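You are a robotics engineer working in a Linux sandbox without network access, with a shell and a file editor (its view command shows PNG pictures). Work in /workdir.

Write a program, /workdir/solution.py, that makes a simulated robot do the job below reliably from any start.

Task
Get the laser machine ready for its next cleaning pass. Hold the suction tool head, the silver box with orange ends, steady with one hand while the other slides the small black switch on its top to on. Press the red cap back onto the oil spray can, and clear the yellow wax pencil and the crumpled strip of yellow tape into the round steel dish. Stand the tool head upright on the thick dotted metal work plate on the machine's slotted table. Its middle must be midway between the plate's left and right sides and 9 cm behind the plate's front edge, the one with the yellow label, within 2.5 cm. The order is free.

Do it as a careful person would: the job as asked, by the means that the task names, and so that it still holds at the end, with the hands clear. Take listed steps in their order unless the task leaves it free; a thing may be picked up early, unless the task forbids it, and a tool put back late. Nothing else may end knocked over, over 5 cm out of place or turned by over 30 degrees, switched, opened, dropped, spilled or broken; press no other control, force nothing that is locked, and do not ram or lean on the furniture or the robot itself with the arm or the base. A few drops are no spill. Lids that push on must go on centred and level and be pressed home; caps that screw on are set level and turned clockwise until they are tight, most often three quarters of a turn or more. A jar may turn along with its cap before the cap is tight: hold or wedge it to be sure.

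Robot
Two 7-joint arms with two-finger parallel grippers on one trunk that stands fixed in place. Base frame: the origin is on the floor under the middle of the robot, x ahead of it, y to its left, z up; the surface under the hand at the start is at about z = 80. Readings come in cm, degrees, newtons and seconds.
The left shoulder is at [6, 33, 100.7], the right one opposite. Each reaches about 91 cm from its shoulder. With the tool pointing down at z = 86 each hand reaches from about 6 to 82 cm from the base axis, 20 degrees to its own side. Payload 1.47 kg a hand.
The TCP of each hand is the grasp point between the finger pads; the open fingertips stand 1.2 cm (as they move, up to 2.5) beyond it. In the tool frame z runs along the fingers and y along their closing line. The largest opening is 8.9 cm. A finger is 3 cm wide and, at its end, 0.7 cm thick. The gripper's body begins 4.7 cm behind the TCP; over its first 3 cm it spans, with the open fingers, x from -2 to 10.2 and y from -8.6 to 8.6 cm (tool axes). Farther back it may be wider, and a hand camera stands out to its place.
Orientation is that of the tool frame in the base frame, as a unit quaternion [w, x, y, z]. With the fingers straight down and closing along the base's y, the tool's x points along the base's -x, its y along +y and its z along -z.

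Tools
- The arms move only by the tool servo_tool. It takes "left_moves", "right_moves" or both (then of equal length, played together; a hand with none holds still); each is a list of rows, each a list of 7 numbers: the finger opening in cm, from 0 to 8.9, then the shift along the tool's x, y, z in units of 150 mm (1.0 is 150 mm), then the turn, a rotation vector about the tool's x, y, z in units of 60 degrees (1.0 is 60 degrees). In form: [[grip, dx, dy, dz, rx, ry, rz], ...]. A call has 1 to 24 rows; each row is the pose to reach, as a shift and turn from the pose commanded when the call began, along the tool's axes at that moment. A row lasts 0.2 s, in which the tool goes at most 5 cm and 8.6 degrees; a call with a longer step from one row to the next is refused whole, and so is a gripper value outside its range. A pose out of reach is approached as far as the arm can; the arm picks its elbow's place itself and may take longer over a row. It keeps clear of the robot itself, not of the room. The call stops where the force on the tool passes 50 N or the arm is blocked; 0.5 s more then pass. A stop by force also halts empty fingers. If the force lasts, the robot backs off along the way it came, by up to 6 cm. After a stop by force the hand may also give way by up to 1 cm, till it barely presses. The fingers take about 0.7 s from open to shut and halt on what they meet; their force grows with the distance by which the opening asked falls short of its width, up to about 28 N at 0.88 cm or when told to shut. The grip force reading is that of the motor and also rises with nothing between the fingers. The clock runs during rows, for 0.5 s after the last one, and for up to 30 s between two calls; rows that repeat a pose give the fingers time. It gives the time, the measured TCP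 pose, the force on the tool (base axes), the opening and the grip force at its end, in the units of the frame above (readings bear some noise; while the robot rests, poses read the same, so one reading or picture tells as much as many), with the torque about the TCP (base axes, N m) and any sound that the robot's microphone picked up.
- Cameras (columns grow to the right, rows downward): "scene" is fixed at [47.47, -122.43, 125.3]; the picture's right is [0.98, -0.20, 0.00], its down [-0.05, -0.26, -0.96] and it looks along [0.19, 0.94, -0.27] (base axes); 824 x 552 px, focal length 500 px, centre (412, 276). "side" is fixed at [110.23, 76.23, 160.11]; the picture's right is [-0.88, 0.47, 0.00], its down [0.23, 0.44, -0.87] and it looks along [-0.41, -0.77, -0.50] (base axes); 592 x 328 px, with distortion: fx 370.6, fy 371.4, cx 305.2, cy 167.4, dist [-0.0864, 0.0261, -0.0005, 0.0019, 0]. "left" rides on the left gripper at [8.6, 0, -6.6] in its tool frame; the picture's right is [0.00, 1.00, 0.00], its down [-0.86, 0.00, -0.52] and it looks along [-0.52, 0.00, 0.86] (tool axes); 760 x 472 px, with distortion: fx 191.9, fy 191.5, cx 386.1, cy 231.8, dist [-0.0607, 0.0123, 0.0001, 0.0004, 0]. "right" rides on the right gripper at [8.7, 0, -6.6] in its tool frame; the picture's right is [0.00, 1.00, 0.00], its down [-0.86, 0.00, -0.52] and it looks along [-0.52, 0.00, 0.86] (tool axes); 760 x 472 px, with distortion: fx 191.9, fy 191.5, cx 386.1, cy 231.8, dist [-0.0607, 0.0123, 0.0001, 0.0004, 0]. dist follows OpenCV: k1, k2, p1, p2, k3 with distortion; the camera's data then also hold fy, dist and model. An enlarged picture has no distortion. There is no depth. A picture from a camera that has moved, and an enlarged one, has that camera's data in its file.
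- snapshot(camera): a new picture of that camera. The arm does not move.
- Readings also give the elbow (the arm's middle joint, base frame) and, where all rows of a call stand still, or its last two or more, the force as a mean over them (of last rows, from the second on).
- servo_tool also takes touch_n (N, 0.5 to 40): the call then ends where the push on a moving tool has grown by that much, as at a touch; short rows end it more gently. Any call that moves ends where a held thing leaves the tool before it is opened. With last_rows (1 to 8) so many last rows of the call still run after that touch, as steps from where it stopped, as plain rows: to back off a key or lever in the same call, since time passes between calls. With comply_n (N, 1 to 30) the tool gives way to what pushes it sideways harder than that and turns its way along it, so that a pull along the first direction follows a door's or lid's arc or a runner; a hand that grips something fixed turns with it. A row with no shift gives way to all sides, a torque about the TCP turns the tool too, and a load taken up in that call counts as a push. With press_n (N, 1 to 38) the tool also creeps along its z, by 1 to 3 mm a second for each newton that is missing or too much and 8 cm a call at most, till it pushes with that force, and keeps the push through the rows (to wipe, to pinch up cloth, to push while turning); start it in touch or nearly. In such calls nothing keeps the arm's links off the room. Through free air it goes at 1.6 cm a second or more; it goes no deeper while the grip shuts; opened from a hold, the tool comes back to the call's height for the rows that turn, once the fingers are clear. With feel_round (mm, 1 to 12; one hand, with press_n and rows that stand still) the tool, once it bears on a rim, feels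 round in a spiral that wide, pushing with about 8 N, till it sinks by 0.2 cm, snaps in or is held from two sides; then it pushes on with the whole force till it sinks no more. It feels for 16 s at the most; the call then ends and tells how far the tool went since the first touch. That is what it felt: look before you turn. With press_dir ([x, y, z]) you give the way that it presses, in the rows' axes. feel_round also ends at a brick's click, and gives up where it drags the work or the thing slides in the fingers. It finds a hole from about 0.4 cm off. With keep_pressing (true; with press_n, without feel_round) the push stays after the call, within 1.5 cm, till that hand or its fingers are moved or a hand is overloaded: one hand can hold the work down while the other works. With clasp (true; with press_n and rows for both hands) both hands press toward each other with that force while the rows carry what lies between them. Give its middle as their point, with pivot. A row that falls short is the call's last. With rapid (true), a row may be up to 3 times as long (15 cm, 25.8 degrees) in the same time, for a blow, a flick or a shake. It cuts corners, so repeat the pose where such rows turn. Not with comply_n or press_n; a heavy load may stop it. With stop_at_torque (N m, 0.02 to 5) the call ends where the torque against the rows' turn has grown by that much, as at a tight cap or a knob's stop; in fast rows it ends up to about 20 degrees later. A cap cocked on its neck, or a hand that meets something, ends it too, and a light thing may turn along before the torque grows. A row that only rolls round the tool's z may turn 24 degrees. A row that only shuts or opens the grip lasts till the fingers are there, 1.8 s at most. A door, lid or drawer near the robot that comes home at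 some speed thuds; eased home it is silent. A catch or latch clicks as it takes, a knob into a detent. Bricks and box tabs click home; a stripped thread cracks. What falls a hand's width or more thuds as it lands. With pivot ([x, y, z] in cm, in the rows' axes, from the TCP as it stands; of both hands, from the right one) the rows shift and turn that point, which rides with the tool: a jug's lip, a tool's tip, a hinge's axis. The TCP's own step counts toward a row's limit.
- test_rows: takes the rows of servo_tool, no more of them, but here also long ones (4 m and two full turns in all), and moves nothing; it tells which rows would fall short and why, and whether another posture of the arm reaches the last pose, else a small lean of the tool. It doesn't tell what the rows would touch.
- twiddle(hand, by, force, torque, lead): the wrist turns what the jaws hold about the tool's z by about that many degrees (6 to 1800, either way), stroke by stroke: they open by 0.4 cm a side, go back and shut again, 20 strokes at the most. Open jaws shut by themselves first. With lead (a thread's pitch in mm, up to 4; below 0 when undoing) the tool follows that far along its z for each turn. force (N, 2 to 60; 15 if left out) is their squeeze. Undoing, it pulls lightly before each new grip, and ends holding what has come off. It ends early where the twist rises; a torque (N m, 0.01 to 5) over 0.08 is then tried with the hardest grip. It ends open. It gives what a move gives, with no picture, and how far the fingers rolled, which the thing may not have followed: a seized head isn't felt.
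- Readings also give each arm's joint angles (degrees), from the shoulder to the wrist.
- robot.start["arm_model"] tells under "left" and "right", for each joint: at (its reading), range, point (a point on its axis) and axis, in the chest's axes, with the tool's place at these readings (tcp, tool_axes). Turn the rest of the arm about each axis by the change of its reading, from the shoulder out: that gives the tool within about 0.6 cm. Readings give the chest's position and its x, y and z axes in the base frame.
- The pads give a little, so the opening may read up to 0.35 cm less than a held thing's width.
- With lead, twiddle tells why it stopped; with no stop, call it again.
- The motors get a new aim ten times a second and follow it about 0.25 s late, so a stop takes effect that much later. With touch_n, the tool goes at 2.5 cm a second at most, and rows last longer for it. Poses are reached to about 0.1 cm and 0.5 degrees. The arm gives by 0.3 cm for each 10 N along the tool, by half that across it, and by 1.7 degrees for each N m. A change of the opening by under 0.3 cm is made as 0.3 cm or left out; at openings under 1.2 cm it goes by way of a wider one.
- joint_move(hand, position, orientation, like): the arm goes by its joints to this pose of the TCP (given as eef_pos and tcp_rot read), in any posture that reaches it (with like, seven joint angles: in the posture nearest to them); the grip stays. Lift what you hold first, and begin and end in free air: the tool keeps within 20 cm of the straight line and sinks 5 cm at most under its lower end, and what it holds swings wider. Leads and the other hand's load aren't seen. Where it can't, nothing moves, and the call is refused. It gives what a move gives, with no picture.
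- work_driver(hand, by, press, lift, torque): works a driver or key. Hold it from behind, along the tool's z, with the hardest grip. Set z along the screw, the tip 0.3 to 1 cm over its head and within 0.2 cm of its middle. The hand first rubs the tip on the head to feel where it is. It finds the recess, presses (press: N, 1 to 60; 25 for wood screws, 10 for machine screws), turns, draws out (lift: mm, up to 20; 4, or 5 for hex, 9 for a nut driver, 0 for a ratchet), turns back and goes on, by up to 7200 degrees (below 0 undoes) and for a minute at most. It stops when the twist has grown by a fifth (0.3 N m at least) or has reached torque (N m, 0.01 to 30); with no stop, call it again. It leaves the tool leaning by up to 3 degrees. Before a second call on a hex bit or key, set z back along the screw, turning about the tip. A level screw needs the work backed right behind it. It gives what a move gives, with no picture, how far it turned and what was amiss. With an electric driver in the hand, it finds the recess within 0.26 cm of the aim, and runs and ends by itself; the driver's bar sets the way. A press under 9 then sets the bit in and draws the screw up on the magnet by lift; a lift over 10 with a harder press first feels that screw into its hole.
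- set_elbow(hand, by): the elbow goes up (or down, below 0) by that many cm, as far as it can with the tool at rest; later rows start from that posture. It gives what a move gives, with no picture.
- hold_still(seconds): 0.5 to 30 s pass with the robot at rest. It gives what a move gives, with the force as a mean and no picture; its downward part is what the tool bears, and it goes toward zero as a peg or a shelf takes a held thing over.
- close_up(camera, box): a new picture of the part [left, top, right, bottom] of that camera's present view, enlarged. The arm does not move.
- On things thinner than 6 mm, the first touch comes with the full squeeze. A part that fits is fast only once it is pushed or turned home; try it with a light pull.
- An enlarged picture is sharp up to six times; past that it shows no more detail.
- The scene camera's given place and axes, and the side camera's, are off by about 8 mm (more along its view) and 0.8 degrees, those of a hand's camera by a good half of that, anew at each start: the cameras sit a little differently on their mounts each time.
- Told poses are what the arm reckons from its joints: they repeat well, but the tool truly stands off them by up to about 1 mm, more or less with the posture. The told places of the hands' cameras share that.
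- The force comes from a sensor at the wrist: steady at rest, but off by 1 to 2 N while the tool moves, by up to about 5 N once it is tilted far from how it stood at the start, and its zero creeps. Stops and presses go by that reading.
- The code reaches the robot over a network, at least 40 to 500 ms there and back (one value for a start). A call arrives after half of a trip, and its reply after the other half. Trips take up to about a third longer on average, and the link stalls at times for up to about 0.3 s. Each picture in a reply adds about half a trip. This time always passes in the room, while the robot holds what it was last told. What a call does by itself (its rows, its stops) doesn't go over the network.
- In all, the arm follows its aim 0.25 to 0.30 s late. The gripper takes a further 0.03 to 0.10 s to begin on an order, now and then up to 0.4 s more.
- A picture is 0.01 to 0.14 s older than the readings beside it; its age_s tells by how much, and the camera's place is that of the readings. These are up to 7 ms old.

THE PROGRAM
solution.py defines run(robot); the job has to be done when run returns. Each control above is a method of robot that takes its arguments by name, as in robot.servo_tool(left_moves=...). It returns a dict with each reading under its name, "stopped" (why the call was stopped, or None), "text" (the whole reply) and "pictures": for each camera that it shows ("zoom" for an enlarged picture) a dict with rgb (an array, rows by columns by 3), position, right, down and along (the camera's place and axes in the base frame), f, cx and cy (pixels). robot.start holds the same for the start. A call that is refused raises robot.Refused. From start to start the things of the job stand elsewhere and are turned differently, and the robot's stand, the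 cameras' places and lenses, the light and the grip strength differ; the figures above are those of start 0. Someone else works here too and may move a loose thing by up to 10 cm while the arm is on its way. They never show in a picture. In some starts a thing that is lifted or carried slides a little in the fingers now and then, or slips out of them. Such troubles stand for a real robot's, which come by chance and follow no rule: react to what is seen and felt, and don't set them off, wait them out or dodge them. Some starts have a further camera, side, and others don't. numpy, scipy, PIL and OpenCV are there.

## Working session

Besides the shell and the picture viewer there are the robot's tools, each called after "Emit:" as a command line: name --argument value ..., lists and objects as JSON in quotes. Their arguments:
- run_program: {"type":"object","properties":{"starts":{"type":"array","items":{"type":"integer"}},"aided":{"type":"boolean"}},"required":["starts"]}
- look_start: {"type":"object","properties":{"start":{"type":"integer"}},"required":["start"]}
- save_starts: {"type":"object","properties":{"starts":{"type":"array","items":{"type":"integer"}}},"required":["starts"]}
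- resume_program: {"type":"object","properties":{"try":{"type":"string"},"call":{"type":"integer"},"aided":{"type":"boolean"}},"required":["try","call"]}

Start 0 reads:
time_s: 0.0
left_eef_pos: [39.11, 1.77, 127.69]
left_tcp_rot: [0.001, 0.0, 1.0, 0.0]
left_force: [0.0, 0.0, 0.0]
left_moment: [0.0, 0.0, 0.0]
left_grip_width: 8.87
left_grip_force: 0.0
left_joint angles: [40.1, 16.3, 5.3, 41.0, -1.8, 122.7, -135.8]
left_elbow: [15.78, 24.1, 127.29]
right_eef_pos: [29.37, -25.89, 118.04]
right_tcp_rot: [-0.001, 0.0, 1.0, 0.0]
right_force: [0.0, 0.0, 0.0]
right_moment: [0.0, 0.0, 0.0]
right_grip_width: 8.87
right_grip_force: 0.0
right_joint angles: [64.3, -45.6, -22.5, 113.8, -16.8, 108.9, -137.4]
right_elbow: [0.19, -49.71, 124.7]
chest position: [0.0, -0.01, 100.71]
chest axes: [[1.0, -0.0002, 0.0], [0.0002, 1.0, 0.0], [0.0, 0.0, 1.0]]
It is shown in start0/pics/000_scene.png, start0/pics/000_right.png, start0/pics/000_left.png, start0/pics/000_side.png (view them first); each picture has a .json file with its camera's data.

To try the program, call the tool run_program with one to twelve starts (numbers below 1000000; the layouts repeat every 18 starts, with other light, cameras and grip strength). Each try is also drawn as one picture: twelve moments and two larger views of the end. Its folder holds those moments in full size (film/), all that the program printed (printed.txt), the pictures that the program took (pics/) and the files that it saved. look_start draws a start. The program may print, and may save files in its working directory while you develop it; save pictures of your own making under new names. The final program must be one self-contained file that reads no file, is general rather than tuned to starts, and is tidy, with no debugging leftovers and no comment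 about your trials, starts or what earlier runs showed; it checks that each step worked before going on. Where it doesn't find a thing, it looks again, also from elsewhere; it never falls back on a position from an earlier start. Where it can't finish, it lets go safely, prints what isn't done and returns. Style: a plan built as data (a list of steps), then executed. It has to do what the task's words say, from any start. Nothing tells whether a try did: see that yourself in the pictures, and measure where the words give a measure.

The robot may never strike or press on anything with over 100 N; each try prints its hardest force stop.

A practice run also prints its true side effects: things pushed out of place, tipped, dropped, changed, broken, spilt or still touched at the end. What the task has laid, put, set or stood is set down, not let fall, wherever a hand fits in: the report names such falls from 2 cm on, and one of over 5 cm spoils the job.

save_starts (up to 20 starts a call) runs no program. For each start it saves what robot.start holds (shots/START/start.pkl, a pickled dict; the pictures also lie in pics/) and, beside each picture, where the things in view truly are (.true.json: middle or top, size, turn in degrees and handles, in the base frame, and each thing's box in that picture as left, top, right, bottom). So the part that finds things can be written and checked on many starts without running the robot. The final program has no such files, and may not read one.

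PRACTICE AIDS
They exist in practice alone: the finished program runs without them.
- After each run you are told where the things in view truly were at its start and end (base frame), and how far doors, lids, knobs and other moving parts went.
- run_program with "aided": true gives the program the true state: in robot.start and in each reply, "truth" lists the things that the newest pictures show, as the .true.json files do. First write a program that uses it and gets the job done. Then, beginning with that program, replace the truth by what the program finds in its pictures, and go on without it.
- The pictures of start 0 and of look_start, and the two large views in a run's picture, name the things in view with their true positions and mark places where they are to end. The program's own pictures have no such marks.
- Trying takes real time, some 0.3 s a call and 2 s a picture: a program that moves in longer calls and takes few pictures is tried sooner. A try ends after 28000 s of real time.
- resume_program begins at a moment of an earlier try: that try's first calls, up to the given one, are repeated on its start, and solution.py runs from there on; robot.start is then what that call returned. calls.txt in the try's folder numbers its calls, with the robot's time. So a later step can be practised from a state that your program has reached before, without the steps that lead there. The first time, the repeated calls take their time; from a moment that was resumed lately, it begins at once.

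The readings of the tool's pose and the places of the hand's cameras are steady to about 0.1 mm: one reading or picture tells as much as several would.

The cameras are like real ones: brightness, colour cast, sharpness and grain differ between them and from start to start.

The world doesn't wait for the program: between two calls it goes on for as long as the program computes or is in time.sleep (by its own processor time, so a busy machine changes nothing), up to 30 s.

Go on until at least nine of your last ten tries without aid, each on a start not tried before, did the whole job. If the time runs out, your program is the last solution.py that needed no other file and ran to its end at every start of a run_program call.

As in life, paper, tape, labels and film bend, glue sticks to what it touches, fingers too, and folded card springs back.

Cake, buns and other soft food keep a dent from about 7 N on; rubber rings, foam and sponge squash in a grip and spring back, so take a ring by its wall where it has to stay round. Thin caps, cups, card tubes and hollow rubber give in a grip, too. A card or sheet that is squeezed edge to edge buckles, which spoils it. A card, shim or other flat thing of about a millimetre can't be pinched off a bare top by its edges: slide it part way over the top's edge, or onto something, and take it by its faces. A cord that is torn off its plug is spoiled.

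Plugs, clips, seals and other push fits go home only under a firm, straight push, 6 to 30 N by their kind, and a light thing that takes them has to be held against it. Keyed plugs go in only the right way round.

```bash
cd /workdir; ls -laR . | head -50; cat start0/pics/*.json; nproc; python3 --version
```

```text
.:
total 16
drwxr-xr-x  4 agent agent 4096 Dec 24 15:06 .
drwxr-xr-x 22 root  root  4096 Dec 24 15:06 ..
drwxr-xr-x  2 agent agent 4096 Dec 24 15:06 pics
drwxr-xr-x  3 agent agent 4096 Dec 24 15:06 start0

./pics:
total 8
drwxr-xr-x 2 agent agent 4096 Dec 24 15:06 .
drwxr-xr-x 4 agent agent 4096 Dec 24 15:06 ..

./start0:
total 12
drwxr-xr-x 3 agent agent 4096 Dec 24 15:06 .
drwxr-xr-x 4 agent agent 4096 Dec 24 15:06 ..
drwxr-xr-x 2 agent agent 4096 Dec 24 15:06 pics

./start0/pics:
total 2004
drwxr-xr-x 2 agent agent   4096 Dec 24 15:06 .
drwxr-xr-x 3 agent agent   4096 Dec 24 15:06 ..
-rw-r--r-- 1 agent agent    271 Jan  1  1970 000_left.json
-rw-r--r-- 1 agent agent 524671 Jan  1  1970 000_left.png
-rw-r--r-- 1 agent agent    274 Jan  1  1970 000_right.json
-rw-r--r-- 1 agent agent 480694 Jan  1  1970 000_right.png
-rw-r--r-- 1 agent agent    196 Jan  1  1970 000_scene.json
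-rw-r--r-- 1 agent agent 732548 Jan  1  1970 000_scene.png
-rw-r--r-- 1 agent agent    276 Jan  1  1970 000_side.json
-rw-r--r-- 1 agent agent 280764 Jan  1  1970 000_side.png
{"position": [30.45, 1.76, 134.27], "right": [0.0013, 1.0, 0.0003], "down": [0.8552, -0.0014, 0.5183], "along": [0.5183, -0.0004, -0.8552], "f": 191.9, "cx": 386.1, "cy": 231.8, "fy": 191.5, "dist": [-0.0607, 0.0123, 0.0001, 0.0004, 0], "model": "radial", "age_s": 0.029}{"position": [20.69, -25.88, 124.72], "right": [0.0013, 1.0, -0.0004], "down": [0.8565, -0.0009, 0.5163], "along": [0.5163, -0.0009, -0.8565], "f": 191.9, "cx": 386.1, "cy": 231.8, "fy": 191.5, "dist": [-0.0607, 0.0123, 0.0001, 0.0004, 0], "model": "radial", "age_s": 0.047}{"position": [47.47, -122.43, 125.3], "right": [0.9795, -0.2012, 0.0], "down": [-0.0542, -0.2639, -0.963], "along": [0.1938, 0.9433, -0.2694], "f": 500.3, "cx": 412.0, "cy": 276.0, "age_s": 0.055}{"position": [110.23, 76.23, 160.11], "right": [-0.8818, 0.4717, 0.0], "down": [0.2339, 0.4372, -0.8684], "along": [-0.4096, -0.7657, -0.4959], "f": 370.6, "cx": 305.2, "cy": 167.4, "fy": 371.4, "dist": [-0.0864, 0.0261, -0.0005, 0.0019, 0], "model": "radial", "age_s": 0.111}2
Python 3.13.15
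```

View /workdir/start0/pics/000_scene.png

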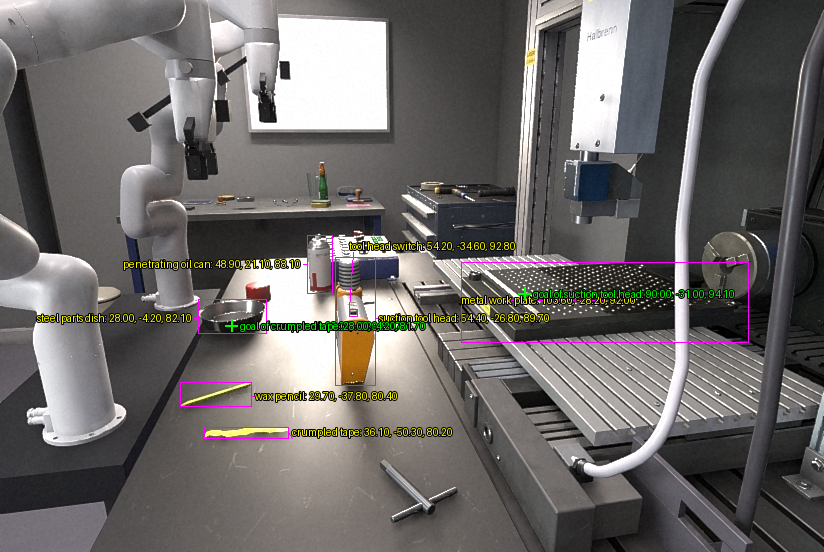

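View /workdir/start0/pics/000_right.png

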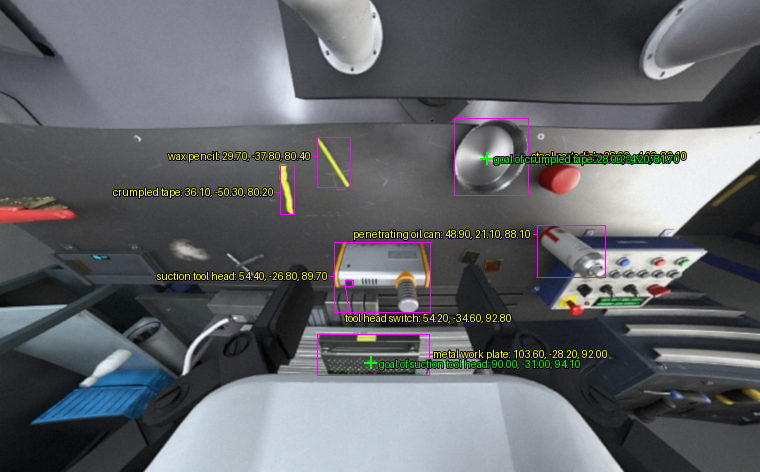

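View /workdir/start0/pics/000_left.png

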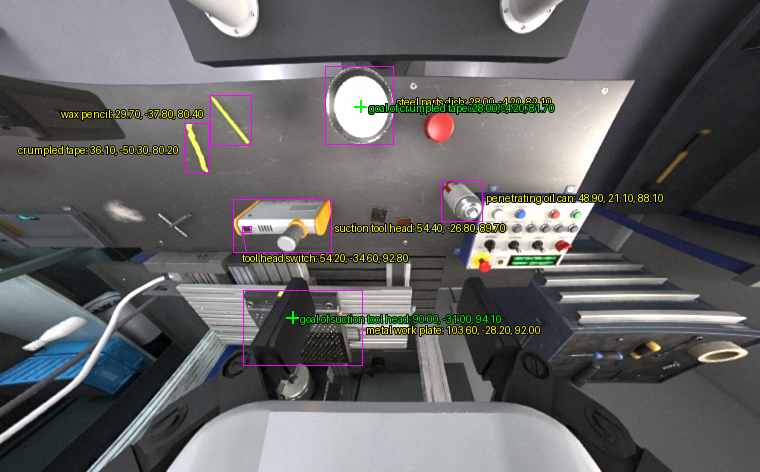

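View /workdir/start0/pics/000_side.png

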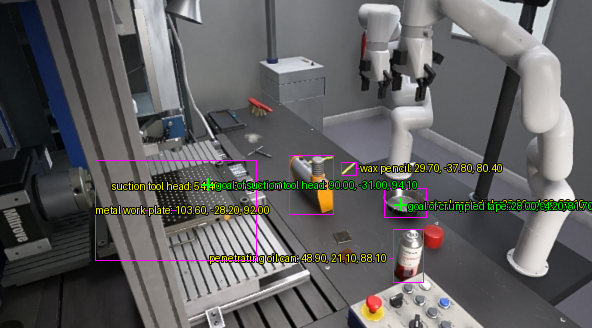

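Emit:
save_starts --starts '[0,1,2,3,4,5,6,7,8,9,10,11,12,13,14,15,16,17]'

```text
shots/0: start.pkl, pics/000_scene.true.json, pics/000_right.true.json, pics/000_left.true.json, pics/000_side.true.json
shots/1: start.pkl, pics/000_scene.true.json, pics/000_right.true.json, pics/000_left.true.json, pics/000_side.true.json
shots/2: start.pkl, pics/000_scene.true.json, pics/000_right.true.json, pics/000_left.true.json, pics/000_side.true.json
shots/3: start.pkl, pics/000_scene.true.json, pics/000_right.true.json, pics/000_left.true.json, pics/000_side.true.json
shots/4: start.pkl, pics/000_scene.true.json, pics/000_right.true.json, pics/000_left.true.json, pics/000_side.true.json
shots/5: start.pkl, pics/000_scene.true.json, pics/000_right.true.json, pics/000_left.true.json, pics/000_side.true.json
shots/6: start.pkl, pics/000_scene.true.json, pics/000_right.true.json, pics/000_left.true.json, pics/000_side.true.json
shots/7: start.pkl, pics/000_scene.true.json, pics/000_right.true.json, pics/000_left.true.json, pics/000_side.true.json
shots/8: start.pkl, pics/000_scene.true.json, pics/000_right.true.json, pics/000_left.true.json, pics/000_side.true.json
shots/9: start.pkl, pics/000_scene.true.json, pics/000_right.true.json, pics/000_left.true.json, pics/000_side.true.json
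shots/10: start.pkl, pics/000_scene.true.json, pics/000_right.true.json, pics/000_left.true.json, pics/000_side.true.json
shots/11: start.pkl, pics/000_scene.true.json, pics/000_right.true.json, pics/000_left.true.json, pics/000_side.true.json
shots/12: start.pkl, pics/000_scene.true.json, pics/000_right.true.json, pics/000_left.true.json, pics/000_side.true.json
shots/13: start.pkl, pics/000_scene.true.json, pics/000_right.true.json, pics/000_left.true.json, pics/000_side.true.json
shots/14: start.pkl, pics/000_scene.true.json, pics/000_right.true.json, pics/000_left.true.json, pics/000_side.true.json
shots/15: start.pkl, pics/000_scene.true.json, pics/000_right.true.json, pics/000_left.true.json, pics/000_side.true.json
shots/16: start.pkl, pics/000_scene.true.json, pics/000_right.true.json, pics/000_left.true.json, pics/000_side.true.json
shots/17: start.pkl, pics/000_scene.true.json, pics/000_right.true.json, pics/000_left.true.json, pics/000_side.true.json
```

```bash
cd /workdir; ls shots/0 shots/0/pics shots/1/pics; for f in shots/0/pics/*.true.json; do echo $f; cat $f; echo; done; python3 -c "
import pickle
s=pickle.load(open('shots/0/start.pkl','rb'))
for k,v in s.items():
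    if k=='pictures':
        for c,p in v.items(): print(c,{a:(b if a!='rgb' else b.shape) for a,b in p.items()})
    else: print(k,v)
"
```

```text
shots/0:
pics
start.pkl

shots/0/pics:
000_left.json
000_left.png
000_left.true.json
000_right.json
000_right.png
000_right.true.json
000_scene.json
000_scene.png
000_scene.true.json
000_side.json
000_side.png
000_side.true.json

shots/1/pics:
000_left.json
000_left.png
000_left.true.json
000_right.json
000_right.png
000_right.true.json
000_scene.json
000_scene.png
000_scene.true.json
000_side.json
000_side.png
000_side.true.json
shots/0/pics/000_left.true.json
{"time_s": 0.0, "things": [{"name": "suction tool head", "centre": [54.4, -26.8, 89.7], "size": [22.5, 6.5, 19.4], "yaw": -90.0, "tilt": 0, "foot_top_z": [80.0, 99.4], "handles": [[54.6, -21.2, 96.5]], "box": [233, 199, 331, 252]}, {"name": "tool head switch", "centre": [54.2, -34.6, 92.8], "handles": [[54.2, -34.6, 93.2]], "moves": "slides", "axis": [0.0, -1.0, 0.0], "now": 0.0, "shut_open": [0.0, 0.9], "box": [242, 226, 251, 232]}, {"name": "penetrating oil can", "centre": [48.9, 21.1, 88.1], "size": [6.6, 6.6, 16.2], "yaw": 148.0, "tilt": 0, "foot_top_z": [80.0, 96.1], "box": [441, 180, 482, 221]}, {"name": "wax pencil", "centre": [29.7, -37.8, 80.4], "size": [0.8, 11.8, 0.7], "yaw": 118.0, "tilt": 0, "foot_top_z": [80.0, 80.7], "box": [210, 95, 251, 145]}, {"name": "steel parts dish", "centre": [28.0, -4.2, 82.1], "size": [15.0, 14.6, 4.2], "yaw": -8.0, "tilt": 0, "foot_top_z": [80.0, 84.2], "box": [325, 66, 393, 144]}, {"name": "crumpled tape", "centre": [36.1, -50.3, 80.2], "size": [12.5, 1.4, 0.4], "yaw": 176.0, "tilt": 0, "foot_top_z": [80.0, 80.4], "box": [185, 123, 209, 172]}, {"name": "metal work plate", "centre": [103.6, -28.2, 92.0], "size": [38.3, 46.3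, 4.0], "yaw": -90.0, "tilt": 0, "foot_top_z": [90.0, 94.0], "handles": [[105.2, -9.6, 90.9]], "box": [243, 290, 362, 365]}]}
shots/0/pics/000_right.true.json
{"time_s": 0.0, "things": [{"name": "suction tool head", "centre": [54.4, -26.8, 89.7], "size": [22.5, 6.5, 19.4], "yaw": -90.0, "tilt": 0, "foot_top_z": [80.0, 99.4], "handles": [[54.6, -21.2, 96.5]], "box": [334, 242, 430, 312]}, {"name": "tool head switch", "centre": [54.2, -34.6, 92.8], "handles": [[54.2, -34.6, 93.2]], "moves": "slides", "axis": [0.0, -1.0, 0.0], "now": 0.0, "shut_open": [0.0, 0.9], "box": [345, 280, 353, 286]}, {"name": "penetrating oil can", "centre": [48.9, 21.1, 88.1], "size": [6.6, 6.6, 16.2], "yaw": 148.0, "tilt": 0, "foot_top_z": [80.0, 96.1], "box": [537, 225, 605, 277]}, {"name": "wax pencil", "centre": [29.7, -37.8, 80.4], "size": [0.8, 11.8, 0.7], "yaw": 118.0, "tilt": 0, "foot_top_z": [80.0, 80.7], "box": [317, 137, 350, 187]}, {"name": "steel parts dish", "centre": [28.0, -4.2, 82.1], "size": [15.0, 14.6, 4.2], "yaw": -8.0, "tilt": 0, "foot_top_z": [80.0, 84.2], "box": [454, 118, 528, 195]}, {"name": "crumpled tape", "centre": [36.1, -50.3, 80.2], "size": [12.5, 1.4, 0.4], "yaw": 176.0, "tilt": 0, "foot_top_z": [80.0, 80.4], "box": [280, 165, 294, 214]}, {"name": "metal work plate", "centre": [103.6, -28.2, 92.0], "size": [38.3, 46.3, 4.0], "yaw": -90.0, "tilt": 0, "foot_top_z": [90.0, 94.0], "handles": [[105.2, -9.6, 90.9]], "box": [317, 334, 429, 375]}]}
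shots/0/pics/000_scene.true.json
{"time_s": 0.0, "things": [{"name": "suction tool head", "centre": [54.4, -26.8, 89.7], "size": [22.5, 6.5, 19.4], "yaw": -90.0, "tilt": 0, "foot_top_z": [80.0, 99.4], "handles": [[54.6, -21.2, 96.5]], "box": [335, 257, 375, 385]}, {"name": "tool head switch", "centre": [54.2, -34.6, 92.8], "handles": [[54.2, -34.6, 93.2]], "moves": "slides", "axis": [0.0, -1.0, 0.0], "now": 0.0, "shut_open": [0.0, 0.9], "box": [349, 309, 357, 316]}, {"name": "penetrating oil can", "centre": [48.9, 21.1, 88.1], "size": [6.6, 6.6, 16.2], "yaw": 148.0, "tilt": 0, "foot_top_z": [80.0, 96.1], "box": [307, 235, 332, 293]}, {"name": "wax pencil", "centre": [29.7, -37.8, 80.4], "size": [0.8, 11.8, 0.7], "yaw": 118.0, "tilt": 0, "foot_top_z": [80.0, 80.7], "box": [180, 382, 251, 406]}, {"name": "steel parts dish", "centre": [28.0, -4.2, 82.1], "size": [15.0, 14.6, 4.2], "yaw": -8.0, "tilt": 0, "foot_top_z": [80.0, 84.2], "box": [198, 299, 266, 333]}, {"name": "crumpled tape", "centre": [36.1, -50.3, 80.2], "size": [12.5, 1.4, 0.4], "yaw": 176.0, "tilt": 0, "foot_top_z": [80.0, 80.4], "box": [204, 427, 288, 438]}, {"name": "metal work plate", "centre": [103.6, -28.2, 92.0], "size": [38.3, 46.3, 4.0], "yaw": -90.0, "tilt": 0, "foot_top_z": [90.0, 94.0], "handles": [[105.2, -9.6, 90.9]], "box": [461, 262, 748, 342]}]}
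shots/0/pics/000_side.true.json
{"time_s": 0.0, "things": [{"name": "suction tool head", "centre": [54.4, -26.8, 89.7], "size": [22.5, 6.5, 19.4], "yaw": -90.0, "tilt": 0, "foot_top_z": [80.0, 99.4], "handles": [[54.6, -21.2, 96.5]], "box": [289, 155, 333, 214]}, {"name": "tool head switch", "centre": [54.2, -34.6, 92.8], "handles": [[54.2, -34.6, 93.2]], "moves": "slides", "axis": [0.0, -1.0, 0.0], "now": 0.0, "shut_open": [0.0, 0.9]}, {"name": "penetrating oil can", "centre": [48.9, 21.1, 88.1], "size": [6.6, 6.6, 16.2], "yaw": 148.0, "tilt": 0, "foot_top_z": [80.0, 96.1], "box": [393, 229, 423, 282]}, {"name": "wax pencil", "centre": [29.7, -37.8, 80.4], "size": [0.8, 11.8, 0.7], "yaw": 118.0, "tilt": 0, "foot_top_z": [80.0, 80.7], "box": [341, 162, 356, 175]}, {"name": "steel parts dish", "centre": [28.0, -4.2, 82.1], "size": [15.0, 14.6, 4.2], "yaw": -8.0, "tilt": 0, "foot_top_z": [80.0, 84.2], "box": [384, 188, 426, 217]}, {"name": "crumpled tape", "centre": [36.1, -50.3, 80.2], "size": [12.5, 1.4, 0.4], "yaw": 176.0, "tilt": 0, "foot_top_z": [80.0, 80.4]}, {"name": "metal work plate", "centre": [103.6, -28.2, 92.0], "size": [38.3, 46.3, 4.0], "yaw": -90.0, "tilt": 0, "foot_top_z": [90.0, 94.0], "handles": [[105.2, -9.6, 90.9]], "box": [95, 160, 256, 260]}]}
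stopped None
text time_s: 0.0
left_eef_pos: [39.11, 1.77, 127.69]
left_tcp_rot: [0.001, 0.0, 1.0, 0.0]
left_force: [0.0, 0.0, 0.0]
left_moment: [0.0, 0.0, 0.0]
left_grip_width: 8.87
left_grip_force: 0.0
left_joint angles: [40.1, 16.3, 5.3, 41.0, -1.8, 122.7, -135.8]
left_elbow: [15.78, 24.1, 127.29]
right_eef_pos: [29.37, -25.89, 118.04]
right_tcp_rot: [-0.001, 0.0, 1.0, 0.0]
right_force: [0.0, 0.0, 0.0]
right_moment: [0.0, 0.0, 0.0]
right_grip_width: 8.87
right_grip_force: 0.0
right_joint angles: [64.3, -45.6, -22.5, 113.8, -16.8, 108.9, -137.4]
right_elbow: [0.19, -49.71, 124.7]
chest position: [0.0, -0.01, 100.71]
chest axes: [[1.0, -0.0002, 0.0], [0.0002, 1.0, 0.0], [0.0, 0.0, 1.0]]
time_s 0.0
left_eef_pos [39.11, 1.77, 127.69]
left_tcp_rot [0.001, 0.0, 1.0, 0.0]
left_force [0.0, 0.0, 0.0]
left_moment [0.0, 0.0, 0.0]
left_grip_width 8.87
left_grip_force 0.0
left_joint angles [40.1, 16.3, 5.3, 41.0, -1.8, 122.7, -135.8]
left_elbow [15.78, 24.1, 127.29]
right_eef_pos [29.37, -25.89, 118.04]
right_tcp_rot [-0.001, 0.0, 1.0, 0.0]
right_force [0.0, 0.0, 0.0]
right_moment [0.0, 0.0, 0.0]
right_grip_width 8.87
right_grip_force 0.0
right_joint angles [64.3, -45.6, -22.5, 113.8, -16.8, 108.9, -137.4]
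right_elbow [0.19, -49.71, 124.7]
chest position [0.0, -0.01, 100.71]
chest axes [[1.0, -0.0002, 0.0], [0.0002, 1.0, 0.0], [0.0, 0.0, 1.0]]
scene {'position': array([  47.47, -122.43,  125.3 ]), 'right': array([ 0.9795, -0.2012,  0.    ]), 'down': array([-0.0542, -0.2639, -0.963 ]), 'along': array([ 0.1938,  0.9433, -0.2694]), 'f': 500.3, 'cx': 412.0, 'cy': 276.0, 'age_s': 0.055, 'rgb': (552, 824, 3)}
right {'position': array([ 20.69, -25.88, 124.72]), 'right': array([ 1.3e-03,  1.0e+00, -4.0e-04]), 'down': array([ 0.8565, -0.0009,  0.5163]), 'along': array([ 0.5163, -0.0009, -0.8565]), 'f': 191.9, 'cx': 386.1, 'cy': 231.8, 'fy': 191.5, 'dist': array([-0.0607,  0.0123,  0.0001,  0.0004,  0.    ]), 'model': 'radial', 'age_s': 0.047, 'rgb': (472, 760, 3)}
left {'position': array([ 30.45,   1.76, 134.27]), 'right': array([1.3e-03, 1.0e+00, 3.0e-04]), 'down': array([ 0.8552, -0.0014,  0.5183]), 'along': array([ 5.183e-01, -4.000e-04, -8.552e-01]), 'f': 191.9, 'cx': 386.1, 'cy': 231.8, 'fy': 191.5, 'dist': array([-0.0607,  0.0123,  0.0001,  0.0004,  0.    ]), 'model': 'radial', 'age_s': 0.029, 'rgb': (472, 760, 3)}
side {'position': array([110.23,  76.23, 160.11]), 'right': array([-0.8818,  0.4717,  0.    ]), 'down': array([ 0.2339,  0.4372, -0.8684]), 'along': array([-0.4096, -0.7657, -0.4959]), 'f': 370.6, 'cx': 305.2, 'cy': 167.4, 'fy': 371.4, 'dist': array([-0.0864,  0.0261, -0.0005,  0.0019,  0.    ]), 'model': 'radial', 'age_s': 0.111, 'rgb': (328, 592, 3)}
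arm_model {'left': {'at': [40.1, 16.33, 5.32, 41.03, -1.82, 122.66, -135.76], 'range': [[-175.0, 175.0], [-116.0, 118.0], [-175.0, 175.0], [-3.0, 181.0], [-175.0, 175.0], [-95.0, 178.0], [-175.0, 175.0]], 'point': [[6.0, 33.0, 0.0], [6.0, 33.0, 0.0], [12.3, 27.69, 28.12], [15.83, 24.09, 26.65], [33.64, 7.07, 51.67], [33.64, 7.07, 51.67], [39.1, 1.77, 41.97]], 'axis': [[0.0, 0.0, -1.0], [0.6441, 0.7649, 0.0], [-0.2151, 0.1811, -0.9597], [0.7094, 0.7043, -0.0261], [-0.6028, 0.5872, -0.5402], [0.6975, 0.7166, 0.0007], [-0.0009, 0.0, 1.0]], 'slides': [False, False, False, False, False, False, False], 'tcp': [39.11, 1.77, 26.99], 'tool_axes': [[-1.0, -0.0003, -0.0009], [-0.0003, 1.0, 0.0], [0.0009, 0.0, -1.0]]}, 'right': {'at': [64.28, -45.64, -22.45, 113.8, -16.75, 108.88, -137.37], 'range': [[-175.0, 175.0], [-116.0, 118.0], [-175.0, 175.0], [-3.0, 181.0], [-175.0, 175.0], [-95.0, 178.0], [-175.0, 175.0]], 'point': [[6.0, -33.0, 0.0], [6.0, -33.0, 0.0], [-3.09, -51.87, 20.48], [0.19, -49.69, 23.95], [23.8, -31.0, 42.02], [23.8, -31.0, 42.02], [29.38, -25.86, 32.31]], 'axis': [[0.0, 0.0, 1.0], [-0.901, 0.4339, 0.0], [-0.3102, -0.6442, 0.6991], [-0.7168, 0.6416, 0.2731], [0.6966, 0.641, 0.3224], [-0.6772, 0.7358, 0.0002], [-0.0011, -0.0007, -1.0]], 'slides': [False, False, False, False, False, False, False], 'tcp': [29.36, -25.87, 17.33], 'tool_axes': [[-1.0, 0.0001, 0.0011], [0.0001, 1.0, -0.0007], [-0.0011, -0.0007, -1.0]]}}
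```

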